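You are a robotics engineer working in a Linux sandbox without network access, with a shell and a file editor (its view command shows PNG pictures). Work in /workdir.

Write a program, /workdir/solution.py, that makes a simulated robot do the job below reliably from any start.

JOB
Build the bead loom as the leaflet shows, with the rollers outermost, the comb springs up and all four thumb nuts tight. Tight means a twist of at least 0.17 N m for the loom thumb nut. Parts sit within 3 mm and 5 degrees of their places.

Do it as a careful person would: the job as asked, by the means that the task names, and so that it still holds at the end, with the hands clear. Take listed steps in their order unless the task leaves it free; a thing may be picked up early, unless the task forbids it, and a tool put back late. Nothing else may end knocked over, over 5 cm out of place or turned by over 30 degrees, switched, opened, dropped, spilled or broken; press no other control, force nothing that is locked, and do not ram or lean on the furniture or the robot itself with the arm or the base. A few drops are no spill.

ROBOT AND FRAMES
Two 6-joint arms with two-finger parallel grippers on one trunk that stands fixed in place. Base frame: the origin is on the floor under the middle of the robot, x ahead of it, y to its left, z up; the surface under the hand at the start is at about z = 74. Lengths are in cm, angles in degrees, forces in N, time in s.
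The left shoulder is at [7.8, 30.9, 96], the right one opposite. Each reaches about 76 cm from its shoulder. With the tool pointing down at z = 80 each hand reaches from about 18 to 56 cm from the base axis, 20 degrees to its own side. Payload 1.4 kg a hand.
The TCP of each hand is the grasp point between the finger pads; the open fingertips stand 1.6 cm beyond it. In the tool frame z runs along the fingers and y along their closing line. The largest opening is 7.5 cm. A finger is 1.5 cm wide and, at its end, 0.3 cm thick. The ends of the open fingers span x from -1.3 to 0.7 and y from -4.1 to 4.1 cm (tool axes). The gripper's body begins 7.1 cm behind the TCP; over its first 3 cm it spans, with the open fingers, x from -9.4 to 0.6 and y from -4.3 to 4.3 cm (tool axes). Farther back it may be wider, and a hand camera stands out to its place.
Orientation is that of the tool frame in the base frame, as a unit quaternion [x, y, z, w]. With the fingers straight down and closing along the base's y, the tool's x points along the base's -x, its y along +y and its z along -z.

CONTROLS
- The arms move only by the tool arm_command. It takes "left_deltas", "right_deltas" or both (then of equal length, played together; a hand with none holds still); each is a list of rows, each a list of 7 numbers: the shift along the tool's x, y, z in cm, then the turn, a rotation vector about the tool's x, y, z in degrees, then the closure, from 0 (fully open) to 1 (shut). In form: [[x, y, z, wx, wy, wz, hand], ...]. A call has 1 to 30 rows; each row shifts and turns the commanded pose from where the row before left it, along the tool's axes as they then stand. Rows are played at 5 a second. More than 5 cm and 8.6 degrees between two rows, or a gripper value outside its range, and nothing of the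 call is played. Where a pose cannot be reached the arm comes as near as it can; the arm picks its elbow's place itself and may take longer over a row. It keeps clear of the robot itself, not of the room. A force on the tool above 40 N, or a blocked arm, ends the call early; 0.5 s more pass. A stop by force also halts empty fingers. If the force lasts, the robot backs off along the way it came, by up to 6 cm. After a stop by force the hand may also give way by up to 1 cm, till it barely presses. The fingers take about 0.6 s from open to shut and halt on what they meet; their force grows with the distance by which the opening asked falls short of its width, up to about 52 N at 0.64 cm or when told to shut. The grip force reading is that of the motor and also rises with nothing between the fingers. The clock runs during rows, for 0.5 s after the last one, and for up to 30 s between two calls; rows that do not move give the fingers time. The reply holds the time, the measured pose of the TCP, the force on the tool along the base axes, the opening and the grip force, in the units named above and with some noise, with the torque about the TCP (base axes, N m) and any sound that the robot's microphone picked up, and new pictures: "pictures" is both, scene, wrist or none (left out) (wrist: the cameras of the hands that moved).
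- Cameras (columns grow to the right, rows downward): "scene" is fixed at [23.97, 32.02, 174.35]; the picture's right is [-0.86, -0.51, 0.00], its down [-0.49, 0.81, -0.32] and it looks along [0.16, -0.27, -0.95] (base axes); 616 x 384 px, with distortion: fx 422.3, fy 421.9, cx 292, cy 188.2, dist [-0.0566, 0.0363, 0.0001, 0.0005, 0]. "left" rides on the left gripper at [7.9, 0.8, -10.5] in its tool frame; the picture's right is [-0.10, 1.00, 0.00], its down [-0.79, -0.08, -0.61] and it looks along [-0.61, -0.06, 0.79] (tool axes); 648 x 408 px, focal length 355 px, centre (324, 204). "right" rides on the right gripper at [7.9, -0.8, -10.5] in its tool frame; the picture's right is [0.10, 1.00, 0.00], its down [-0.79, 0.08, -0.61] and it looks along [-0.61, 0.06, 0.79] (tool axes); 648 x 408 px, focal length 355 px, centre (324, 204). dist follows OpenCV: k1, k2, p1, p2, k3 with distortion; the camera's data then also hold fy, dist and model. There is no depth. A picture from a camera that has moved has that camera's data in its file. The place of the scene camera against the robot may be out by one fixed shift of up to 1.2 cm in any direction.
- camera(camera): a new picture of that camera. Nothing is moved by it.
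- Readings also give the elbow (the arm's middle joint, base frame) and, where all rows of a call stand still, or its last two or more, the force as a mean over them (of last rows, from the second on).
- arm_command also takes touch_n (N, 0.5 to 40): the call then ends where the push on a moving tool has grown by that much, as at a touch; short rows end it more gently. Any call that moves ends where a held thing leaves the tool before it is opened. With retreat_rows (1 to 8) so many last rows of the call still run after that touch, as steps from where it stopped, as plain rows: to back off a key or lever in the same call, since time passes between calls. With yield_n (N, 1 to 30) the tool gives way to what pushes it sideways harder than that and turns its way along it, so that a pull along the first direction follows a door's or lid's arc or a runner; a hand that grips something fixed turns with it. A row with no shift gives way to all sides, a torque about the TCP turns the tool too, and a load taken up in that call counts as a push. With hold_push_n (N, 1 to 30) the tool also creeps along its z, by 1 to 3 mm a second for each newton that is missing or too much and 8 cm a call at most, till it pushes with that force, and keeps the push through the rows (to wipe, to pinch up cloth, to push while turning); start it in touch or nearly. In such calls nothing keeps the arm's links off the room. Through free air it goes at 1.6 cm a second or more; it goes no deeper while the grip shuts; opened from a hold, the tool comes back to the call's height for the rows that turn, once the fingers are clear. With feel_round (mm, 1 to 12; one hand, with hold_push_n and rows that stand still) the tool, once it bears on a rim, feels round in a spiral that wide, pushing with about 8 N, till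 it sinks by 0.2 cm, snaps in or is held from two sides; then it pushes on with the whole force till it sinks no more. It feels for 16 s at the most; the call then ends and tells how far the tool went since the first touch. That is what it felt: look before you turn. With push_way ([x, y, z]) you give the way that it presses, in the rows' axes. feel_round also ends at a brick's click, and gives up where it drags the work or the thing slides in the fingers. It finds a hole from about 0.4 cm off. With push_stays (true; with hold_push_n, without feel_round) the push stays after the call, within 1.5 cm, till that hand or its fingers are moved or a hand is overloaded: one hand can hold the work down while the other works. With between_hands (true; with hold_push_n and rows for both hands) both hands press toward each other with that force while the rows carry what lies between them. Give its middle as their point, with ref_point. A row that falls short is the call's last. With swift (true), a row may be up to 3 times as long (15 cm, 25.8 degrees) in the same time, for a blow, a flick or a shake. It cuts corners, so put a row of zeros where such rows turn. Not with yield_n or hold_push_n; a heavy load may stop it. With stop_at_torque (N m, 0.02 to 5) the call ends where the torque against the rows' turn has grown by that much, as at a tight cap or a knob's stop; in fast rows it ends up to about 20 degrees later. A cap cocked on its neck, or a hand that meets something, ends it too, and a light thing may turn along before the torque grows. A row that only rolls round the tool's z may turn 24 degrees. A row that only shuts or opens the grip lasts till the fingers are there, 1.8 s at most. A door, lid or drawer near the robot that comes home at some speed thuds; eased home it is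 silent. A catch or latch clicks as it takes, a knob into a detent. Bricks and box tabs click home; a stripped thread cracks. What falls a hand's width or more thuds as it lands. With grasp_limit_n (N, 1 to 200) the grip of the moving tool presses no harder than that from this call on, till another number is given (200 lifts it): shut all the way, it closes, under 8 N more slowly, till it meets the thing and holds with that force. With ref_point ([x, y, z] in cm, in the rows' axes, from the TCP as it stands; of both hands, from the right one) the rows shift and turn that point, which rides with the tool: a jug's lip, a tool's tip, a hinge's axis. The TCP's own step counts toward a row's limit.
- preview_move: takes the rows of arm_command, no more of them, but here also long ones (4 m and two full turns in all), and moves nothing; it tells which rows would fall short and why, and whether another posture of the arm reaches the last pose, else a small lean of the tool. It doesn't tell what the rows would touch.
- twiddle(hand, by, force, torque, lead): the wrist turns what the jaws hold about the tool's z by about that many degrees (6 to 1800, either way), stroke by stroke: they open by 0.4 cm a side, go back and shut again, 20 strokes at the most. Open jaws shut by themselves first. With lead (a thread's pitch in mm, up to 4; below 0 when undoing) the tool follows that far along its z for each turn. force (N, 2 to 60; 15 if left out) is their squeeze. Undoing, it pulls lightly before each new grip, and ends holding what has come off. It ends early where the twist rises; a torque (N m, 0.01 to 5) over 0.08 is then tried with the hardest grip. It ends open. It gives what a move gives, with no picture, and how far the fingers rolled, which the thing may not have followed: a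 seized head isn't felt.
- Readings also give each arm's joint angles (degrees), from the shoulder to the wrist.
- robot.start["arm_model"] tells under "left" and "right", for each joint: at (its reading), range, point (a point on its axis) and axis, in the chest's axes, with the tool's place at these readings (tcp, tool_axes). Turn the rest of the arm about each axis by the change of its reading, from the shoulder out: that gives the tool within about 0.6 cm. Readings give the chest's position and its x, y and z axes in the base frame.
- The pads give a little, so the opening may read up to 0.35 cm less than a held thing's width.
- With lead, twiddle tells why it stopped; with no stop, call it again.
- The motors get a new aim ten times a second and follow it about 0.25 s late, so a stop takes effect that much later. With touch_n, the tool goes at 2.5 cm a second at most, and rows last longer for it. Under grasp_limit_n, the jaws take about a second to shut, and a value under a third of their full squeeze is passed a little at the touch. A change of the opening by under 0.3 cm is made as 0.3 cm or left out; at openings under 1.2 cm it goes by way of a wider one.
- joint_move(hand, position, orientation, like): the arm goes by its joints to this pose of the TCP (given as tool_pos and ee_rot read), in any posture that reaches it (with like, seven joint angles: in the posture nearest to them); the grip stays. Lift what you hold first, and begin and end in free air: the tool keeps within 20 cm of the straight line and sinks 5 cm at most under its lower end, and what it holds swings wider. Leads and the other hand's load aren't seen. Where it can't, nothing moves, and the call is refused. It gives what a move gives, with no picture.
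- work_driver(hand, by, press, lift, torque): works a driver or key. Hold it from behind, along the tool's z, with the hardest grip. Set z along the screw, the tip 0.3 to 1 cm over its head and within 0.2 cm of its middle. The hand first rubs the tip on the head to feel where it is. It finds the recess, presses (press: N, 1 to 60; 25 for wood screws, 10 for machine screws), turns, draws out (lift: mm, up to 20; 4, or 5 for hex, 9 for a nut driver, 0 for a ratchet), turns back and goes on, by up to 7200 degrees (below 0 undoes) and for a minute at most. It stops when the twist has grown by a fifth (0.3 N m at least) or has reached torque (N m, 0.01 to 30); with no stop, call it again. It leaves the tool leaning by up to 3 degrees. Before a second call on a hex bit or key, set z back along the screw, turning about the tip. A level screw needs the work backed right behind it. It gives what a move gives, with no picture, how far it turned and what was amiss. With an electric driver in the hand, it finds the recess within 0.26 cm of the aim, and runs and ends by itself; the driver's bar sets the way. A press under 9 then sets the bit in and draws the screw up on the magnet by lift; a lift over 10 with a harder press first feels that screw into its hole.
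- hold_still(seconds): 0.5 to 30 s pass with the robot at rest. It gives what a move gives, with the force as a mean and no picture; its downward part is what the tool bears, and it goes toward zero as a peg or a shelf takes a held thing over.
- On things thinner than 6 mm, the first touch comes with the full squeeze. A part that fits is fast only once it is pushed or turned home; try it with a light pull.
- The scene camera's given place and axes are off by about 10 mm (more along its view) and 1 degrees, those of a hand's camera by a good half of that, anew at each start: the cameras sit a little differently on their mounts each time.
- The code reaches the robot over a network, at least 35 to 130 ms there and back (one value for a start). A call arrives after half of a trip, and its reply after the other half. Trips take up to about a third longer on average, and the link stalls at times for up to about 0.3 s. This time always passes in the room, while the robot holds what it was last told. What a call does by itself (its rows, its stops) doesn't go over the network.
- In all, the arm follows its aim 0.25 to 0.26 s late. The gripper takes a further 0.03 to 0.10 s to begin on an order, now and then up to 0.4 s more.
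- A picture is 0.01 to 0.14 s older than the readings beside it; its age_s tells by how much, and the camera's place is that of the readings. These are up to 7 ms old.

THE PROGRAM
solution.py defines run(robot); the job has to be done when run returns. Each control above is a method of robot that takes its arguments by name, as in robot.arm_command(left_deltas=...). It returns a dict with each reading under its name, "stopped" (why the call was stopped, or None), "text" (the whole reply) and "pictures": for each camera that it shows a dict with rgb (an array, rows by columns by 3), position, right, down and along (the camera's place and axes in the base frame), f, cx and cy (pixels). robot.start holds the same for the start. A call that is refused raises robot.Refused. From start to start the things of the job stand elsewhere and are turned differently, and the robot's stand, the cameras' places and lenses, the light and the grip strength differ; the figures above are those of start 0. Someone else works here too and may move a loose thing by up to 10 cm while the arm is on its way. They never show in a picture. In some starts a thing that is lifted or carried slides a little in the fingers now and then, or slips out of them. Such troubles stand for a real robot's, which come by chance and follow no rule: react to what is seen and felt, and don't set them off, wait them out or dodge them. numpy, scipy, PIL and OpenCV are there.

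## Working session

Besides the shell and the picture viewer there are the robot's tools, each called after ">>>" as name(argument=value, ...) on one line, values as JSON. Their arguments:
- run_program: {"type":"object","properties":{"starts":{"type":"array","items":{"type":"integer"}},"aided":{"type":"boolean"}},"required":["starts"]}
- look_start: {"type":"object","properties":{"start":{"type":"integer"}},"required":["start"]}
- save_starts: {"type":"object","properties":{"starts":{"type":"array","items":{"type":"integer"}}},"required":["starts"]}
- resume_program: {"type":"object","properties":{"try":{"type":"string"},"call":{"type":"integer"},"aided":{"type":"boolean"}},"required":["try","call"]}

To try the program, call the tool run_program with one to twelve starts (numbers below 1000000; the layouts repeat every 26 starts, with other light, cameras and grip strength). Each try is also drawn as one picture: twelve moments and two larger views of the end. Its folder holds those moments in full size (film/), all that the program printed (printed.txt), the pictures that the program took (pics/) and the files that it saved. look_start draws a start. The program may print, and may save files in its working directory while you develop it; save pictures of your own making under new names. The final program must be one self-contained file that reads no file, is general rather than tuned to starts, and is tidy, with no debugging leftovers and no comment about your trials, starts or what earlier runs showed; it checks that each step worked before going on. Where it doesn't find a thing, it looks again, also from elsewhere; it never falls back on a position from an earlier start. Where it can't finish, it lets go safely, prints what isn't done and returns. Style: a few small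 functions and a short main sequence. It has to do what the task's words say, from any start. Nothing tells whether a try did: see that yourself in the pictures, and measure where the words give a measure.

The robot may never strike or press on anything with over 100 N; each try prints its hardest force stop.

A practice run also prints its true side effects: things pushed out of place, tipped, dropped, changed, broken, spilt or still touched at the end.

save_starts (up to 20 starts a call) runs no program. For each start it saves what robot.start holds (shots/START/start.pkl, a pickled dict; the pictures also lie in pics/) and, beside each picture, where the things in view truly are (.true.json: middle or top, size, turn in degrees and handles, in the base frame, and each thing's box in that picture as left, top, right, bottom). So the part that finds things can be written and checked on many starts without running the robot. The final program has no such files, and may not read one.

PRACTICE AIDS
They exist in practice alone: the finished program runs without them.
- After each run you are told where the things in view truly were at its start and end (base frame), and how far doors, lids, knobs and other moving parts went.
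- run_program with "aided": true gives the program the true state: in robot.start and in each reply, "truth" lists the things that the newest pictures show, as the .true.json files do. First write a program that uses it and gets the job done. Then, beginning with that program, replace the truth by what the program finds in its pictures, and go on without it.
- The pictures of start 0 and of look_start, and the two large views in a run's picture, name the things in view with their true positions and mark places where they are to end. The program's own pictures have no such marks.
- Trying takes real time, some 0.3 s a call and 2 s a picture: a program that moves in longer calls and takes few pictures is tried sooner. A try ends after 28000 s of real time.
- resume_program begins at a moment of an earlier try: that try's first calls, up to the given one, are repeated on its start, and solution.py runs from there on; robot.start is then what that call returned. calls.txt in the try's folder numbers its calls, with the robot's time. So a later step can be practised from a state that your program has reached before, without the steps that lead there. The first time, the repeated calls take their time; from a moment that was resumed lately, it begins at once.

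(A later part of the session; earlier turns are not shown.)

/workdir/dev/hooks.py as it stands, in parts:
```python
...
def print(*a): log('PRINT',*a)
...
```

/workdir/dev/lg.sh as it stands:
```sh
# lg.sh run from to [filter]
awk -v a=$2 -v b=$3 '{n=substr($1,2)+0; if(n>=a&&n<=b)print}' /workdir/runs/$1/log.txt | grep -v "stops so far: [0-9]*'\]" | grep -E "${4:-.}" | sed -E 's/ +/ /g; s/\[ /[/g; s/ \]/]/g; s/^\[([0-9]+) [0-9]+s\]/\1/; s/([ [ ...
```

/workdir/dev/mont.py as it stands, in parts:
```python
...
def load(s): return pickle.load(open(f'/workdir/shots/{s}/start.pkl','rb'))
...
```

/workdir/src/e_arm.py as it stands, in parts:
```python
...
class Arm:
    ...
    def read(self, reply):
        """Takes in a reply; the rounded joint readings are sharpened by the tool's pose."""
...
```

View /workdir/runs/020_start5/film.png

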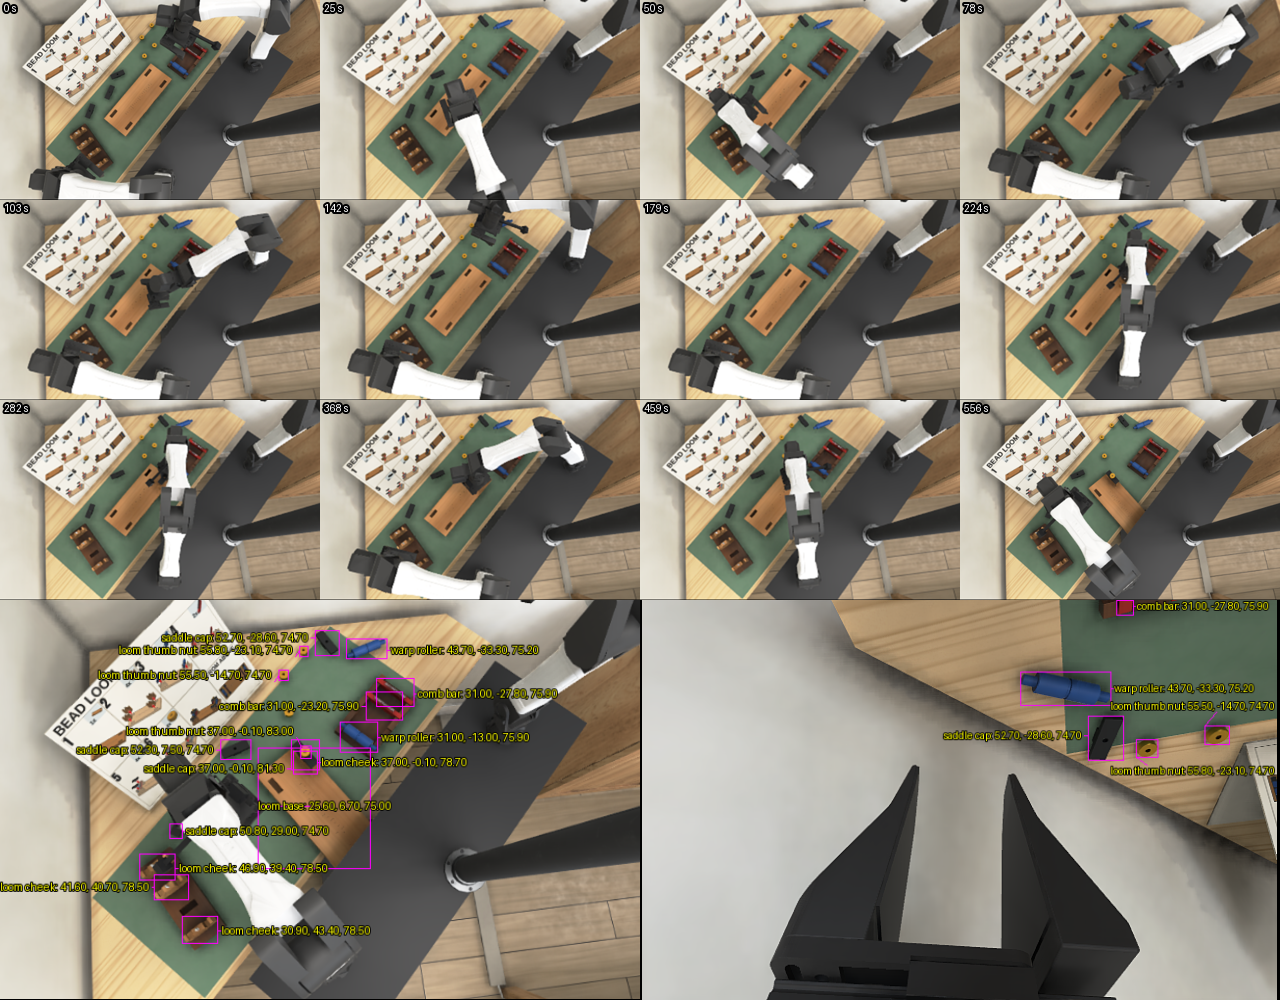

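```bash
cd /workdir; python3 - <<'E'
import pickle,numpy as np
np.set_printoptions(precision=2,suppress=True,linewidth=200)
for s,a,b in ((0,365,370),(14,360,364)):
  for p in pickle.load(open(f'runs/020_start{s}/plays.pkl','rb')):
    if a<=p[0]<=b: print(s,p[0],p[8],'lag',p[4][-1]-p[5],'move',p[5]-p[3],'T',p[9][p[1]+'_wrist_torque'],'F',p[7])
# regression of tool-z torque on j6 lag over all plays
exec(open('/workdir/dev/lib.py').read())
R=[]
for s in (0,14,19,25,4):
  for p in pickle.load(open(f'runs/020_start{s}/plays.pkl','rb')):
    if not p[9]['stopped'] and p[8] in('screw','follow','rest','pulse'):
        z=Rotation.from_quat(p[9][p[1]+'_ee_rot']).as_matrix(); T=np.array(p[9][p[1]+'_wrist_torque']); F=np.array(p[7])
        T6=(T+np.cross(z@[.044,0,0],F))@z[:,2]; R.append((p[4][-1][5]-p[5][5],T6,p[8]=='screw'))
R=np.array(R)
for m in (R[:,2]>0,R[:,2]==0): c=np.polyfit(R[m,0],R[m,1],1); print(m.sum(),c.round(3).tolist(),np.std(R[m,1]-np.polyval(c,R[m,0])))
E
W=190 bash dev/lg.sh 020_start10 135 325 "plan |LOWER|PRINT|TEXT|press|bear|sink|CHECK" | awk '/plan cap/{f=1} f' | cut -c1-150 | head -70
```

```text
0 365 pulse lag [ 0.11 -0.29 -0.22 -0.53  0.15  0.28] move [-0.08 -0.17 -0.    0.01  0.69  0.05] T [0.04, 0.04, 0.0] F [0.2, 0.6, -0.1]
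0 366 set_gap lag [-0.04 -0.39 -0.21 -0.51  0.55  0.46] move [ 0.07  0.   -0.01 -0.01 -0.   -0.03] T [-0.04, 0.03, 0.0] F [0.1, -0.1, -0.6]
0 367 screw lag [-0.21  1.98 -0.44 -1.72 -0.85 -3.56] move [  0.04   0.87  -1.29  -1.21  -0.7  -13.59] T [0.07, 0.03, 0.49] F [-3.8, 0.6, 1.9]
0 368 set_gap lag [ 0.02 -0.34 -0.18 -0.61  0.5   0.24] move [ 0.29 -0.1  -0.03  0.09  0.21  0.35] T [0.0, 0.01, 0.02] F [-1.1, -1.4, -0.8]
0 369 follow lag [-0.56 -2.17  0.92  0.9  -0.11  1.23] move [-0.36 -0.15  0.39  1.89 -0.   12.43] T [-0.03, -0.02, -0.06] F [4.3, -0.4, -1.5]
0 370 rest lag [ 0.01 -0.42 -0.24 -0.48  0.55  0.37] move [ 0.3   0.1  -0.01 -0.2   0.08  0.04] T [0.03, 0.02, 0.01] F [1.6, -0.2, -0.4]
14 360 pulse lag [ 0.01 -0.47 -0.28 -0.16  0.26  0.59] move [ 0.02 -0.05  0.07 -0.62  0.52 -0.9 ] T [-0.01, 0.01, -0.07] F [0.8, 0.8, -0.2]
14 361 set_gap lag [-0.07 -0.41 -0.15 -0.62  0.5   0.42] move [ 0.17  0.04 -0.06  0.04  0.02 -0.01] T [-0.02, 0.03, 0.0] F [0.3, 0.8, 0.2]
14 362 screw lag [  0.    -1.7    2.32  -4.82   1.75 -16.39] move [-0.07 -0.23  0.46 -0.43  0.06 -1.01] T [0.0, -0.03, 0.21] F [-0.3, -0.9, 0.0]
14 363 set_gap lag [ 0.04 -0.38 -0.24 -0.52  0.53  0.33] move [ 0.13  0.    0.02 -0.08  0.07  0.17] T [-0.02, 0.03, -0.02] F [0.9, 0.3, 1.1]
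14 364 follow lag [-0.05 -2.33 -1.7   1.56 -0.05  0.09] move [-0.09 -0.42 -2.72  3.5  -0.06 -0.14] T [-0.03, -0.04, -0.01] F [-0.7, 0.2, -1.2]
70 [0.121, 0.082] 0.14470482708052798
1211 [0.028, -0.002] 0.06666964267689159
238 plan cap left seat 0 cost 4.1 w 6.8 pick [57.68 31.86 76.24] [.38 -.05 -.92] put z [.38 -. -.92]
252 CHECKPOINT taken real 511 cpu 36
284 LOWER off [.01 .17 1.55] [-.02 -.77 .35]
285 sink h 1.44 xy [.1 .23] [-.05 -.82 .45] F [-4.4 2.4 1.]
286 bear h 1.44 xy [.07 .11] [-. -1.02 .46] F [-.4 .1 3.4]
287 bear h .24 xy [-.31 .1] [.11 .12 .3] F [2.3 -1.8 8.6]
288 press h .15 xy [-.23 -.09] [-.11 -.11 .25] F [-2.3 1.8 9.7]
308 LOWER off [.19 -.07 1.9] [-.35 -.83 -.04]
309 sink h 1.62 xy [.09 -.09] [-.17 -.58 -.15] F [-.3 -.2 .8]
310 bear h 1.38 xy [.08 -.05] [.02 -.5 -.1] F [-.3 -.2 .4]
311 bear h .85 xy [-.1 .01] [.37 .06 -.03] F [-2. 1. .6]
312 press h .36 xy [-.14 .1] [.32 .27 .02] F [.2 . 3.]
313 press h .31 xy [-.07 .] [.2 .02 -.03] F [.4 -1.2 5.8]
314 press h .15 xy [-.07 -.24] [-.17 -.14 -.26] F [.2 1. 14.9]
315 press h .16 xy [-.04 -.24] [-.23 -.19 -.26] F [.2 -.7 15.7]
319 PRINT cap: the loom is not where it was
319 CHECKPOINT trouble real 661 cpu 41
324 PRINT cap: the arm does not follow
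324 CHECKPOINT trouble real 691 cpu 41
```

```bash
cd /workdir; W=130 bash dev/lg.sh 020_start10 252 319 "CAP|FRAME|settle| h |PRINT" | awk '{k=$1" "$2" "$3; if(k==p){l=$0}else{if(l)print l; l=$0; p=k}} END{print l}' | cut -c1-120
```

```text
252 v56 CAP n76 e0.95 c0.93 at [57.91 31.97 76.85] d [-.03 . .02] [-.43 .14 .28]
254 v57 CAP n76 e0.93 c0.93 at [50.22 1.72 85.14] d [. -. .] [-.08 .05 .05]
254 v57 FRAME n157 e0.96 c1.00 at [45.77 14.68 74.] d [.06 .13 -.] [-. .2 .27]
256 v58 CAP n76 e0.91 c0.93 at [50.17 2.21 83.14] d [-. -. -.] [-.06 .03 .03]
256 v58 FRAME n139 e0.94 c1.00 at [45.77 14.7 73.97] d [. .02 -.03] [.04 .2 .01]
264 settle in 8 miss [.49 -.25 -1.07 -.12 .49 -.07]
266 v59 CAP n76 e0.91 c0.93 at [50.49 2.17 83.31] d [-. . -.] [-.04 .02 .01]
266 v59 FRAME n143 e0.95 c1.00 at [45.75 14.66 74.] d [-.02 -.04 .] [-.01 .2 .04]
274 settle in 8 miss [-1.7 .7 -.14 .34 .61 -.06]
275 v60 CAP n76 e0.89 c0.93 at [50.38 2.12 82.72] d [-. -. .] [-.03 .02 .01]
275 v60 FRAME n130 e0.93 c1.00 at [45.8 14.63 74.01] d [.05 -.02 .01] [-. .15 -.05]
279 settle in 4 miss [.25 -.29 .63 .15 .63 -.25]
281 v61 CAP n76 e0.87 c0.93 at [50.48 2.26 82.99] d [-. . .] [-.01 .03 -.]
281 v61 FRAME n138 e0.93 c1.00 at [45.77 14.7 74.] d [-.03 .06 .] [-.03 .2 .04]
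283 settle in 2 miss [-.15 -.34 .13 .08 .86 -.37]
284 v62 CAP n76 e0.86 c0.93 at [50.31 2.18 82.7] d [-. -. .] [-.01 .02 .]
284 v62 FRAME n131 e0.92 c1.00 at [45.76 14.51 74.01] d [-.01 -.19 .01] [-.02 .15 -.23]
284 rest h 1.55 xy [.01 .17] [-.02 -.77 .35] F [1.5 -.8 -.1]
285 sink h 1.44 xy [.1 .23] [-.05 -.82 .45] F [-4.4 2.4 1.]
286 bear h 1.44 xy [.07 .11] [-. -1.02 .46] F [-.4 .1 3.4]
287 bear h .24 xy [-.31 .1] [.11 .12 .3] F [2.3 -1.8 8.6]
288 press h .15 xy [-.23 -.09] [-.11 -.11 .25] F [-2.3 1.8 9.7]
289 v63 CAP n76 e0.87 c0.88 at [50.24 1.9 81.48] d [-. . .01] [.01 . -.02]
289 v63 FRAME n103 e0.87 c1.00 at [45.82 14.44 73.87] d [.06 -.07 -.13] [.34 -.08 -.16]
289 rest h .52 xy [-.05 .] [-.69 -.11 .38] F [-2.5 .9 1.3]
291 v64 CAP n76 e0.83 c0.89 at [50.46 1.98 82.25] d [-.07 .01 .04] [-.04 .55 -.04]
291 v64 FRAME n120 e0.75 c1.00 at [45.92 14.55 73.83] d [.1 .1 -.17] [.37 -.03 .35]
299 settle in 8 miss [-2.08 .08 .17 .61 1.02 -.02]
301 v65 CAP n76 e0.92 c0.93 at [50.8 1.99 82.8] d [-. . -.] [-.01 .02 -.]
301 v65 FRAME n138 e0.91 c1.00 at [45.77 14.64 73.99] d [-.15 .09 -.01] [.01 .22 .04]
307 settle in 6 miss [.66 .09 .15 .21 .74 .08]
308 v66 CAP n76 e0.91 c0.93 at [50.56 2.16 83.03] d [-. . .] [-.01 .02 -.]
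308 v66 FRAME n138 e0.94 c1.00 at [45.77 14.71 74.02] d [-. .07 .02] [.08 .19 .05]
308 settle in 0 miss [-.07 .31 .25 .29 .69 .06]
308 rest h 1.90 xy [.19 -.07] [-.35 -.83 -.04] F [.7 -.4 -.7]
309 sink h 1.62 xy [.09 -.09] [-.17 -.58 -.15] F [-.3 -.2 .8]
310 bear h 1.38 xy [.08 -.05] [.02 -.5 -.1] F [-.3 -.2 .4]
311 bear h .85 xy [-.1 .01] [.37 .06 -.03] F [-2. 1. .6]
312 press h .36 xy [-.14 .1] [.32 .27 .02] F [.2 . 3.]
313 press h .31 xy [-.07 .] [.2 .02 -.03] F [.4 -1.2 5.8]
314 press h .15 xy [-.07 -.24] [-.17 -.14 -.26] F [.2 1. 14.9]
315 press h .16 xy [-.04 -.24] [-.23 -.19 -.26] F [.2 -.7 15.7]
317 v67 CAP n76 e0.89 c0.89 at [50.45 1.99 81.48] d [-. . .01] [.01 -.01 -.01]
317 v67 FRAME n102 e0.82 c1.00 at [45.9 14.56 73.86] d [.13 -.15 -.14] [.43 -.09 -.18]
317 rest h .55 xy [.02 -.04] [-.85 . -.06] F [-.1 -.7 3.]
319 v68 CAP n76 e0.82 c0.88 at [50.75 1.84 83.17] d [-.06 . .03] [-.04 .51 -.06]
319 v68 FRAME n145 e0.43 c1.00 at [45.9 14.55 73.84] d [-. -.01 -.16] [.24 -. -.09]
319 PRINT cap: the loom is not where it was
```

```bash
cd /workdir; wc -l src/*.py dev/*.py; cat src/a_geometry.py src/b_parts.py
```

```text
   165 src/a_geometry.py
   118 src/b_parts.py
   242 src/c_vision.py
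    85 src/d_hand.py
   323 src/e_arm.py
   212 src/f_plan.py
   292 src/g_bench.py
   289 src/h_skills.py
    38 dev/arm1.py
    17 dev/build.py
    21 dev/bund.py
    24 dev/bund2.py
    46 dev/cal1.py
    10 dev/cal2.py
    11 dev/cal3.py
    31 dev/cal4.py
    49 dev/cal5.py
    10 dev/cmp1.py
    39 dev/dims.py
    51 dev/dry.py
    15 dev/fing1.py
    30 dev/fing2.py
    25 dev/geo1.py
    16 dev/geo2.py
    15 dev/grid.py
   115 dev/hooks.py
    27 dev/inhand.py
    16 dev/kickfit.py
    26 dev/kin.py
    17 dev/lagplot.py
    19 dev/lay.py
    29 dev/lib.py
    30 dev/lib0.py
    19 dev/low.py
     7 dev/m1.py
    34 dev/m2.py
    16 dev/m3.py
    15 dev/m4.py
    21 dev/m5.py
    10 dev/m6.py
    23 dev/m7.py
    23 dev/m8.py
    22 dev/map.py
    22 dev/mock.py
     9 dev/mont.py
    25 dev/nutfit.py
    12 dev/nutov.py
     7 dev/pl.py
    18 dev/plot.py
     7 dev/pp.py
    38 dev/replay.py
    16 dev/simset.py
    12 dev/stiff.py
     8 dev/sub.py
    20 dev/surv.py
     4 dev/sv.py
    13 dev/tab.py
    21 dev/tau.py
    39 dev/vis0.py
  2914 total
"""Builds the bead loom with two arms, guided by the cameras on the hands.

Lengths are in cm and angles in degrees. A pose is a 4 x 4 matrix, and most
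functions also take stacks of poses.
"""
import contextlib
import functools
import itertools
from dataclasses import dataclass

import cv2
import numpy as np
from numpy.linalg import inv, norm
from scipy.optimize import least_squares
from scipy.spatial import ConvexHull
from scipy.spatial.transform import Rotation

# ---------------------------------------------------------------- poses

X, Y, Z = 0, 1, 2
RANDOM = np.random.default_rng(0)


def twist(step):
    """The pose for a shift and a rotation vector, six numbers in all."""
    step = np.asarray(step, float)
    pose = np.zeros(step.shape[:-1] + (4, 4))
    turns = Rotation.from_rotvec(step[..., 3:].reshape(-1, 3), degrees=True)
    pose[..., :3, :3] = turns.as_matrix().reshape(step.shape[:-1] + (3, 3))
    pose[..., :3, 3] = step[..., :3]
    pose[..., 3, 3] = 1
    return pose


def untwist(pose):
    turns = Rotation.from_matrix(pose[..., :3, :3].reshape(-1, 3, 3)).as_rotvec(degrees=True)
    return np.concatenate([pose[..., :3, 3], turns.reshape(pose.shape[:-2] + (3,))], -1)


def shift(x=0.0, y=0.0, z=0.0):
    x, y, z = np.broadcast_arrays(x, y, z)
    pose = np.tile(np.eye(4), x.shape + (1, 1))
    pose[..., :3, 3] = np.stack([x, y, z], -1)
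    return pose


def turn(axis, degrees):
    angle = np.radians(degrees)
    pose = np.tile(np.eye(4), np.shape(angle) + (1, 1))
    i, j = (axis + 1) % 3, (axis + 2) % 3
    pose[..., i, i] = pose[..., j, j] = np.cos(angle)
    pose[..., j, i], pose[..., i, j] = np.sin(angle), -np.sin(angle)
    return pose


def rotate(pose, vectors):
    return vectors @ np.swapaxes(pose[..., :3, :3], -1, -2)


def carry(pose, points):
    return rotate(pose, points) + pose[..., None, :3, 3]


def spot(pose):
    return pose[..., :3, 3]


def about(frame, motion):
    """A motion given in the axes of a frame, as a motion of the world."""
    return frame @ motion @ inv(frame)


def level(pose, height):
    """The pose set flat at that height."""
    return shift(pose[X, 3], pose[Y, 3], height) @ turn(Z, np.degrees(np.arctan2(pose[Y, X], pose[X, X])))


def angle_between(a, b):
    return np.degrees(np.arccos(np.clip((a * b).sum(-1), -1, 1)))


def unit(vectors):
    return vectors / (norm(vectors, axis=-1, keepdims=True) + 1e-12)


# ---------------------------------------------------------------- shapes

def box(x, y, z):
    """Corners of a box; each extent is a pair of limits or a half width."""
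    return np.array(list(itertools.product(*[e if np.ndim(e) else (-e, e) for e in (x, y, z)])), float)


def circle(radius, z, count=32):
    angle = np.arange(count) * 2 * np.pi / count
    return np.c_[radius * np.cos(angle), radius * np.sin(angle), np.full(count, z)]


def rod(radius, low, high, count=32):
    return np.vstack([circle(radius, low, count), circle(radius, high, count)])


def slab(outline, half):
    """An outline in x and z, drawn out to both sides along y."""
    return np.array([(x, y, z) for x, z in outline for y in (-half, half)], float)


def edge_samples(start, end, normal_a, normal_b, step):
    """Rows of point, direction and the normals of the two faces along an edge."""
    count = max(1, round(norm(end - start) / step))
    points = start + (np.arange(count)[:, None] + 0.5) / count * (end - start)
    return np.c_[points, np.tile(np.r_[unit(end - start), normal_a, normal_b], (count, 1))]


class Shape:
    """A rigid body of convex pieces. Trim has another colour; rims are outlines on faces that look up."""

    def __init__(self, pieces, trim=(), rims=(), step=0.25, bevel=0.0):
        self.pieces, self.rims, self.bevel = [*pieces, *trim], rims, bevel
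        self.trim = [Shape([piece], step=5) for piece in trim]
        hulls = [ConvexHull(piece) for piece in self.pieces]
        planes = [np.unique(hull.equations.round(5) + 0.0, axis=0) for hull in hulls]
        self.planes = np.vstack(planes)
        self.firsts = np.cumsum([0] + [len(p) for p in planes[:-1]])
        self.corners = np.vstack(self.pieces)
        self.centre = (self.corners.min(0) + self.corners.max(0)) / 2
        self.radius = norm(self.corners - self.centre, axis=1).max()
        edges = [self._open_edges(i, hull, step) for i, hull in enumerate(hulls)]
        self.coloured = np.repeat(np.arange(len(edges)) < len(pieces), [len(e) for e in edges])
        for rows in edges[:len(pieces)]:
            rows[:, :3] -= bevel * unit(rows[:, 6:9] + rows[:, 9:])
        up = np.array([0.0, 0.0, 1.0])
        edges += [edge_samples(a, b, up, up, step) for rim in rims for a, b in zip(rim, np.roll(rim, -1, 0))]
        self.edges = np.vstack(edges)
        self.on_rim = np.arange(len(self.edges)) >= len(self.coloured)
        self.coloured = np.r_[self.coloured, np.zeros(self.on_rim.sum(), bool)]
        low, high = np.vstack(pieces).min(0), np.vstack(pieces).max(0)
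        cloud = RANDOM.uniform(low, high, (600, 3))
        self.core = cloud[self.distances(cloud)[:, :len(pieces)].min(1) < -0.05][:120]

    def _open_edges(self, index, hull, step):
        rows = []
        for a, neighbours in enumerate(hull.neighbors):
            for b in neighbours[neighbours > a]:
                if hull.equations[a, :3] @ hull.equations[b, :3] < 0.9999:
                    ends = hull.points[np.intersect1d(hull.simplices[a], hull.simplices[b])]
                    if len(rows) < 4 or RANDOM.uniform() < 1.5 * norm(ends[1] - ends[0]) / step:
                        rows.append(edge_samples(*ends, hull.equations[a, :3], hull.equations[b, :3], step))
        rows = np.vstack(rows)
        others = np.delete(self.distances(rows[:, :3]), index, 1)
        return rows[(others > 0.005).all(1)]

    def distances(self, points):
        """Signed distance, never overstated, from each point to each piece."""
        return np.maximum.reduceat(points @ self.planes[:, :3].T + self.planes[:, 3], self.firsts, -1)

    def hides(self, points, eye, margin):
        """Which points lie behind the body, grown by the margin, as seen from the eye."""
        here = points @ self.planes[:, :3].T + self.planes[:, 3] - margin
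        slope = self.planes[:, :3] @ eye + self.planes[:, 3] - margin - here
        cross = -here / np.where(abs(slope) < 1e-9, 1e-9, slope)
        enters = np.maximum.reduceat(np.where(slope <= -1e-9, cross, 0), self.firsts, 1)
        leaves = np.minimum.reduceat(np.where(slope > -1e-9, cross, 1), self.firsts, 1)
        return (np.maximum(enters, 0) < np.minimum(leaves, 1)).any(1)


# ---------------------------------------------------------------- the kit

TABLE = 74.0
BASE_TOP = 2.2
CHEEK_TOP = 4.95
MORTISES = [(x, y) for x in (4.5, -4.5) for y in (-12.5, 12.5)]

BASE = Shape([box(6.4, 17, (0.28, BASE_TOP))], step=0.5, rims=[
    np.array([(x + a * 0.705, y + b * 2.01, BASE_TOP) for a, b in ((1, 1), (-1, 1), (-1, -1), (1, -1))])
    for x, y in MORTISES])
CHEEK = Shape([
    box(2.0, 0.7, (-1.45, 0)), box(3.4, 0.7, (0, 2.35)), box((-3.4, 1.35), 0.7, (2.35, 3.95)),
    slab([(-3.4, 3.95), (-2.65, 3.95), (-2.65, 4.8), (-2.8, CHEEK_TOP), (-3.4, CHEEK_TOP)], 0.7),
    slab([(-1.35, 3.95), (1.35, 3.95), (1.35, 4.8), (1.2, CHEEK_TOP), (-1.2, CHEEK_TOP), (-1.35, 4.8)], 0.7),
    slab([(3.4, 2.35), (2.65, 2.35), (2.65, 4.8), (2.8, CHEEK_TOP), (3.4, CHEEK_TOP)], 0.7),
], trim=[np.vstack([rod(0.3, CHEEK_TOP, 6.33, 16), circle(0.2, 6.47, 16)])], rims=[circle(0.32, CHEEK_TOP, 10)], bevel=0.025)
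ROLLER = Shape([rod(1.2, -3.65, 3.65), rod(0.6, -5.3, 5.3)])
COMB = Shape([box(5.2, 0.6, (0, 1.0)), box(3.65, 0.6, (-0.6, 0))],
             trim=[carry(shift(z=1.3) @ turn(Y, 90), rod(0.4, -3, 3, 16))], bevel=0.02)
CAP = Shape([box(3.4, 1.15, (0, 0.8)), box(1.1, (0.8, 1.15), (-0.6, 0)), box(1.1, (-1.15, -0.8), (-0.6, 0))],
            rims=[circle(0.36, 0.8, 12)], bevel=0.02)
NUT = Shape([np.vstack([rod(1.13, -0.28, 0.7, 48), rod(1.18, -0.22, 0.64, 48)]), rod(0.7, -0.7, -0.28, 24)],
            rims=[circle(0.32, 0.7, 12)], step=0.12)
RACK = Shape([box(4.2, 11.0, (0, 1.85))], step=0.5)
TRAY = Shape([box(5.2, 10.3, (0, 0.4)), box((3.8, 5.2), 10.3, (0.4, 1.9)), box((-5.2, -3.8), 10.3, (0.4, 1.9))], step=0.5)
RACK_SLOTS = shift(0, np.array([-8.25, -2.75, 2.75, 8.25]), 2.0)
FULL_RACK = Shape(RACK.pieces + [carry(slot, box(3.4, 0.7, (-0.15, CHEEK_TOP - 1))) for slot in RACK_SLOTS], step=0.5)
ROOM = Shape([slab([(21.3, 0), (40, 0), (40, 28), (30, 28)], 21.5)] + [
    carry(turn(Z, side * 45), box((43.6, 60), 60, (0, 80))) for side in (-1, 1)], step=20)


@dataclass
class Grip:
    """Where the pads take a part (y of the frame is their closing line), and how far the tips may reach past."""
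    frame: np.ndarray
    width: float
    reaches: tuple
    cost: float = 0.0


@dataclass(eq=False)
class Kind:
    """A sort of part. `alike` are the turns that leave it as it is, `rests` the ways it lies on a top."""
    name: str
    shape: Shape
    colour: str
    alike: np.ndarray
    rests: list
    grips: list
    seats: list
    entries: tuple          # the heights above its seat at which it has to find its way into the loom,
    drop: float             # the height from which it may be let go,
    within: float = 0.06    # how well it has to be aimed,
    push: float = 8.0       # the force that brings it home,
    proud: float = 0.25     # and how far above its seat it may then stand

    def __post_init__(self):
        self.rests = [shift(z=-carry(rest, self.shape.corners)[:, Z].min()) @ rest for rest in self.rests]
        options = [(grip.frame @ turn(Y, angle) @ shift(z=reach - 1.6), grip.width, grip.cost + 0.25 * rank)
                   for grip in self.grips for rank, reach in enumerate(grip.reaches) for angle in np.arange(0, 360, 7.5)]
        self.holds, self.widths, self.costs = map(np.array, zip(*options))

    def nearest_alike(self, pose, wanted):
        """Of all the poses that leave a part as it lies, the one most like the pose wanted."""
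        steps = untwist(inv(pose @ self.alike) @ wanted)
        best = norm(steps[:, 3:], axis=1).argmin()
        return pose @ self.alike[best] @ turn(Z, steps[best, 5] * (self.alike is ALL_ROUND))


def on_cheek(x, y):
    """The pose on the base of the cheek in that mortise, its deep slot outermost."""
    return shift(x, y, BASE_TOP) @ turn(Z, np.sign(y) * 90)


LEVEL, HALF_TURN, ACROSS = np.eye(4), turn(Z, [0, 180]), turn(Z, 90)
ON_SIDE, ON_BACK = turn(X, 90), turn(X, 180)
ALL_ROUND = np.concatenate([turn(Z, np.arange(0, 360, 10)) @ flip for flip in (LEVEL, ON_BACK)])
CHEEKS = Kind("cheek", CHEEK, "wood", LEVEL[None], [LEVEL, ON_SIDE, turn(X, -90)],
              [Grip(shift(z=3.6) @ way, 1.4, (1.2,)) for way in HALF_TURN]
              + [Grip(shift(z=3.4) @ ACROSS @ way, 6.8, (0.9, 0.4), 0.5) for way in HALF_TURN],
              [on_cheek(x, y) for x, y in MORTISES], (1.45,), 0.3, 0.045, 20.0)
ROLLERS = Kind("roller", ROLLER, "blue", ALL_ROUND, [turn(Y, 90)],
               [Grip(LEVEL, 2.4, (0.7, 0.45)), Grip(shift(z=2.3), 2.4, (0.55,), 0.8)],
               [shift(0, y, BASE_TOP + 2.95) @ turn(Y, 90) for y in (-14.5, 14.5)], (2.95,), 0.5)
COMBS = Kind("comb bar", COMB, "red", HALF_TURN, [LEVEL, ON_SIDE],
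             [Grip(shift(z=0.4), 1.2, (0.55, 0.3))] + [Grip(shift(x, 0, 0.4), 1.2, (0.4,), 0.3 * abs(x)) for x in (-4.2, -1.8, 1.8, 4.2)],
             [shift(0, y, BASE_TOP + 3.95) for y in (-10.5, 10.5)], (1.6, 0.6), 0.33)
CAPS = Kind("cap", CAP, "black", HALF_TURN, [LEVEL, ON_BACK, ON_SIDE],
            [Grip(shift(z=0.3), 2.3, (0.55, 0.3)), Grip(shift(z=0.45) @ ACROSS, 6.8, (0.3, 0.0, -0.2), 1.5)],
            [on_cheek(x, y) @ shift(z=CHEEK_TOP) for x, y in MORTISES], (1.55,), 0.45)
NUTS = Kind("thumb nut", NUT, "yellow", ALL_ROUND, [LEVEL, ON_SIDE], [Grip(LEVEL, 2.4, (0.4, 0.2, 0.0))],
            [shift(x, y, BASE_TOP + CHEEK_TOP + 1.5) for x, y in MORTISES], (0.95,), 0.95, proud=0.85)
KINDS = [CHEEKS, ROLLERS, COMBS, CAPS, NUTS]


@functools.cache
def loom_shape(seats):
    """The base with cheeks in those seats, as one body."""
    cheeks = [[carry(CHEEKS.seats[seat], piece) for piece in CHEEK.pieces] for seat in seats]
    return Shape(BASE.pieces + [piece for cheek in cheeks for piece in cheek[:-1]], [cheek[-1] for cheek in cheeks],
                 [carry(CHEEKS.seats[seat], CHEEK.rims[0]) if seat in seats else rim for seat, rim in enumerate(BASE.rims)], 0.35)


@dataclass(eq=False)
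class Part:
    kind: Kind
    pose: np.ndarray
    seat: int = None
    held: np.ndarray = None     # its pose in the tool's frame while a hand has it,
    width: float = None         # and the gap of the fingers on it
    proof: float = 0.0          # of a cheek, how clearly the pictures show which end is which
    tight: bool = False

    @property
    def body(self):
        return self.kind.shape, self.pose
```

```bash
cd /workdir; cat src/h_skills.py
```

```text
# ---------------------------------------------------------------- taking and putting

IN_HAND = [(0.04, 0.03, 0.04, 0.4, 0.3, 0.4), (0.2, 0.05, 0.2, 0.7, 0.7, 0.7), (0.3, 0.05, 0.3, 1, 4, 1), (1, 0.1, 1, 2, 18, 2)]
ON_LOOM = (0.08, 0.08, 0.5, 2.0, 2.0, 2.0)
LIGHT_GRIP, FULL_GRIP = 10, 200
SNUG, TIGHT = 0.1, 0.25     # N m
STUD_TIP = 0.58             # how far above its seat a nut lies on the tip of its stud
SURE = 0.1
AIMS = [(0, 0), (0.12, 0), (-0.12, 0), (0, 0), (0.22, 0), (-0.22, 0), (0, 0.08), (0, -0.08)]   # along the line of sight, and across


def locate_load(arm, view, spreads=IN_HAND):
    """Finds anew how the hand holds its part."""
    part = arm.load
    if arm.gap < part.width - 0.6:
        raise Trouble(f"the {part.kind.name} has slipped out")
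    match = view.locate_within(part.kind.shape, part.kind.colour, arm.tool @ part.held, spreads, axes=arm.tool)
    if match.good:
        part.held = inv(arm.tool) @ match.pose
    part.pose = arm.tool @ part.held


def take(bench, transfer):
    """Picks up the part, correcting the way down by what the hand's camera shows."""
    arm, part, kind = transfer.arm, transfer.part, transfer.part.kind
    hold, gap = inv(part.pose) @ transfer.pick, transfer.gap
    entry = carry(part.pose, kind.shape.core)[:, Z].max() + 0.15 - carry(transfer.pick, hand_points(gap))[:, Z].min()
    margin = min((gap - transfer.width) / 2, MARGIN)

    def sight():
        planned = part.pose
        if not bench.locate_part(arm.look(), part, *LYING).good:
            bench.forget(part)
            raise Trouble(f"the {kind.name} is not where it was")
        change = untwist(inv(planned) @ part.pose)
        if norm(change[:3]) > 1.5 or norm(change[3:]) > 10:
            raise Trouble(f"the {kind.name} lies otherwise than it seemed")
        return part.pose @ hold

    bench.use(arm)
    arm.set_gap(gap)
    arm.travel(raised(transfer.pick, HOVER), bench.bodies())
    arm.glide(raised(sight(), entry + 0.6), 0.5)
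    pick = sight()
    arm.settle(raised(pick, entry), FINGERTIPS, margin / 3, 0.4, 6)
    if margin < 0.5:
        arm.sink(1.0)
    arm.glide(pick, 0.4)
    arm.settle(pick, within=0.14, tries=7)
    if norm(spot(arm.tool) - spot(pick)) > 0.5:
        raise Trouble(f"the fingers do not get round the {kind.name}")
    arm.set_gap(0, grasp_limit_n=FULL_GRIP)
    if not -0.5 < arm.gap - transfer.width < 0.25:
        raise Trouble(f"the fingers missed the {kind.name}")
    held = inv(arm.tool) @ pick @ transfer.held
    arm.load, part.width, part.held = part, arm.gap, shift(y=-carry(held, kind.shape.centre)[0, Y]) @ held
    arm.glide(shift(z=2.5) @ arm.tool, 0.5)
    locate_load(arm, arm.look(), IN_HAND[1:])


def height_over(arm, goal):
    return (arm.tool @ arm.load.held)[Z, 3] - goal[Z, 3]


def foot_of(arm):
    """The lowest point of the load's middle line, in the tool's frame."""
    part = arm.load
    pose = arm.tool @ part.held
    return carry(inv(arm.tool), np.r_[spot(pose)[:2], carry(pose, part.kind.shape.corners)[:, Z].min()])[0]


def lower(arm, goal, entry, push, floor=-1.0):
    """From just above its entry, lowers the load till it is at the floor or goes no further under that push."""
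    foot, force = foot_of(arm), 2
    arm.sink(height_over(arm, goal) - entry + 0.35)
    while force <= push and (height := height_over(arm, goal)) > floor + 0.15:
        inside = height + FLEX * force < entry - 0.2
        if inside:
            arm.press(shift(z=max(height - 0.6, floor, -0.3)) @ goal @ inv(arm.load.held), force, foot)
        elif force < 10:
            arm.bear(force, foot)
        force += 6 if height_over(arm, goal) > height - 0.12 else 0


def sight_seat(bench, arm, seat):
    """Finds the load in the hand and the loom in a new picture. Returns the load's pose in that seat."""
    view = arm.look()
    locate_load(arm, view)
    return arm.load.kind.nearest_alike(bench.locate_loom(view, arm.load.body) @ seat, arm.load.pose)


def is_fast(bench, arm):
    """Tries the nut in the hand with a light pull: it is fast if the cap under it comes along."""
    nut = arm.load
    cap = min((part for part in bench.parts if part.kind is CAPS), key=lambda part: norm(spot(part.pose) - spot(nut.pose)))

    def heights():
        match = arm.look().locate(CAP, CAPS.colour, cap.pose, (0.05, 0.05, 0.5, 1, 1, 1), [(NUT, arm.tool @ nut.held)])
        return np.array([match.pose[Z, 3], (arm.tool @ nut.held)[Z, 3]])

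    before = heights()
    for _ in range(4):
        if (rise := (arm.tool @ nut.held)[Z, 3] - before[1]) < 0.3:
            arm.sink(rise - 0.45)
    cap_rise, nut_rise = heights() - before
    return cap_rise > 0.4 * nut_rise or nut_rise < 0.2


def start_thread(bench, arm, seat):
    """Gives a nut that rests on its stud a first turn. True if it has caught."""
    nut, start = arm.load, arm.tool
    arm.screw(spot(start @ nut.held), np.arange(5, FIRST_TURN + 1, 5), SNUG)
    goal = sight_seat(bench, arm, seat)
    miss, sight = spot(nut.pose) - spot(goal) - [0, 0, STUD_TIP], unit(spot(goal) - spot(arm.tool @ arm.mount))
    if norm(np.cross(miss, sight)) < SURE and norm(miss) < 0.25:
        return True
    if is_fast(bench, arm):
        arm.sink(0.4)
        arm.bear(6, foot_of(arm))
        return True
    arm.sink(-1.0)
    arm.glide(shift(z=1.2) @ start)
    return False


def insert(bench, arm, seat):
    """Brings the load down into its seat on the loom; where it sticks, it is lifted and aimed a little differently."""
    part, kind = arm.load, arm.load.kind
    sight = functools.partial(sight_seat, bench, arm, seat)

    def enter(entry, floor):
        goal = sight()
        for along, across in AIMS:
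            x, y = unit(spot(goal)[:2] - spot(arm.tool @ arm.mount)[:2])
            aim = shift(along * x - across * y, along * y + across * x, entry)
            for _ in range(4):
                if arm.settle(aim @ goal @ inv(part.held), foot_of(arm), kind.within, 0.4, 8) == 0:
                    break
                goal = sight()
            lower(arm, goal, entry, kind.push, floor)
            goal = sight()
            if start_thread(bench, arm, seat) if kind is NUTS else height_over(arm, goal) < max(kind.drop, floor + 0.3):
                return
            arm.sink(height_over(arm, goal) - entry - 0.55)
            goal = sight()
        raise Trouble(f"the {kind.name} does not go into its place")

    goal = bench.base @ seat
    for _ in range(3):
        arm.travel(shift(z=min(kind.entries[0] + 2, HOVER)) @ goal @ inv(part.held), bench.bodies())
        goal = sight()
        if norm(spot(goal)[:2] - spot(part.pose)[:2]) < 1.2:
            break
    arm.glide(shift(z=kind.entries[0] + 0.55) @ goal @ inv(part.held), 0.4)
    for entry, following in zip(kind.entries, [*kind.entries[1:], -1.4]):
        enter(entry, following + 0.4)


def let_go(arm):
    """Opens the fingers a little and draws the hand off."""
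    part = arm.load
    arm.set_gap(approach_gap(part.width))
    part.pose, part.held, arm.load = arm.tool @ part.held, None, None
    arm.glide(raised(arm.tool, 3.0), 0.5)


def set_down(bench, arm, pose):
    """Sets the load down on a free top."""
    part = arm.load
    arm.travel(shift(z=2.0) @ pose @ inv(part.held), bench.bodies())
    locate_load(arm, arm.look())
    arm.glide(shift(z=0.8) @ pose @ inv(part.held), 0.4)
    arm.settle(pose @ inv(part.held), foot_of(arm), 0.2, 0.6, 4)
    lower(arm, pose, 0.5, 2)
    let_go(arm)


def seat_error(bench, part, seat):
    """How far, as shift and turn, the part is from that seat, as seen from the side."""
    for yaw in (0, 40, -40, 70, -70):
        view = bench.view_from(bench.working, spot(bench.base @ part.kind.seats[seat]), yaw, 22, 0, 25)
        if view:
            goal = part.pose = bench.locate_loom(view) @ part.kind.seats[seat]
            if bench.locate_part(view, part, ON_LOOM).edges > 0.7 and (part.kind is not CHEEKS or part.proof > 0.05):
                return untwist(inv(goal) @ part.pose)
    bench.forget(part)
    raise Trouble(f"the {part.kind.name} is not in its place")


def put(bench, transfer):
    """Fits the held part in its seat, and checks by the camera that it stays there."""
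    arm, part = transfer.arm, transfer.part
    insert(bench, arm, inv(bench.base) @ transfer.goal)
    let_go(arm)
    part.proof = 0.0
    error = seat_error(bench, part, transfer.seat)
    if norm(error[:2]) > 0.25 or abs(error[Z]) > part.kind.proud or norm(error[3:]) > 4:
        raise Trouble(f"the {part.kind.name} does not sit right")
    part.seat, part.pose = transfer.seat, bench.base @ part.kind.seats[transfer.seat]


def tighten(bench, nut):
    """Runs a nut down its stud in strokes with a light grip, and makes it tight in a slow one with the full grip."""
    arm, holds = plan_stroke(bench, nut)
    gap, snug = approach_gap(NUTS.widths[0]), False

    def sight():
        view = arm.look()
        seat = bench.locate_loom(view) @ NUTS.seats[nut.seat]
        if not bench.locate_part(view, nut, ON_LOOM).good:
            bench.forget(nut)
            raise Trouble("the thumb nut is not on its stud")
        return seat

    bench.use(arm)
    arm.set_gap(gap)
    arm.travel(raised(bench.base @ NUTS.seats[nut.seat] @ holds[0], 2.0), bench.bodies())
    arm.glide(sight() @ holds[0], 0.4)
    for _ in range(int(8 * 360 / STROKE_STEP / len(holds))):
        seat = sight()
        down = nut.pose[Z, 3] - seat[Z, 3] < 0.15
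        arm.settle(seat @ holds[0], FINGERTIPS, 0.15, tries=3)
        arm.set_gap(0, grasp_limit_n=FULL_GRIP if snug else LIGHT_GRIP)
        if abs(arm.gap - NUTS.widths[0]) > 0.5:
            raise Trouble("the fingers missed the thumb nut")
        if snug:
            stopped = arm.screw(spot(seat), np.arange(1, 28) * 0.6, TIGHT)
        else:
            stopped = arm.screw(spot(seat), np.arange(2, len(holds), 2) * STROKE_STEP, SNUG, swift=True)
        arm.set_gap(gap)
        if snug and stopped and down:
            nut.tight = True
            arm.glide(raised(arm.tool, 2.0), 0.5)
            return
        snug = stopped
        reached = norm(untwist(inv(arm.tool) @ seat @ holds)[:, 3:], axis=1).argmin()
        arm.follow(arm.angles_for(seat @ holds[:max(reached, 1):2][::-1]), swift=True)
    raise Trouble("the thumb nut does not get tight")


def recover(bench):
    """After trouble: leaves the working hand empty and up, and finds again what has gone astray."""
    arm = bench.working
    part = arm.load
    if part is None:
        arm.set_gap(approach_gap(arm.gap) if arm.closure == 1 else arm.gap)
    elif arm.gap < part.width - 0.6:
        part.pose, arm.load = arm.tool @ part.held, None
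        bench.forget(part)
    arm.rise()
    arm.resync()
    bench.find_loom()
    if arm.load:
        set_down(bench, arm, plan_set_down(bench, arm))
        arm.rise()


def fit_one(bench, kind):
    """Moves a loose part to its seat, or to where it can be held better."""
    if bench.lost_at is not None or not bench.loose(kind):
        bench.survey()
    transfer = plan_next(bench, kind)
    take(bench, transfer)
    if transfer.seat is None:
        set_down(bench, transfer.arm, transfer.goal)
        transfer.arm.rise()
    else:
        put(bench, transfer)
        bench.troubles = 0


def fit_all(bench, kind):
    """Fits every part of a kind; whatever goes wrong is cleared up and planned anew."""
    troubled = False
    for _ in range(2 * len(kind.seats) + 12):
        try:
            if troubled:
                recover(bench)
            troubled = False
            if bench.slack_nuts():
                tighten(bench, bench.slack_nuts()[0])
            elif bench.free_seats(kind):
                fit_one(bench, kind)
            else:
                return True
        except Trouble as trouble:
            print(f"{kind.name}: {trouble}")
            troubled, bench.troubles = True, bench.troubles + 1
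    return False
```

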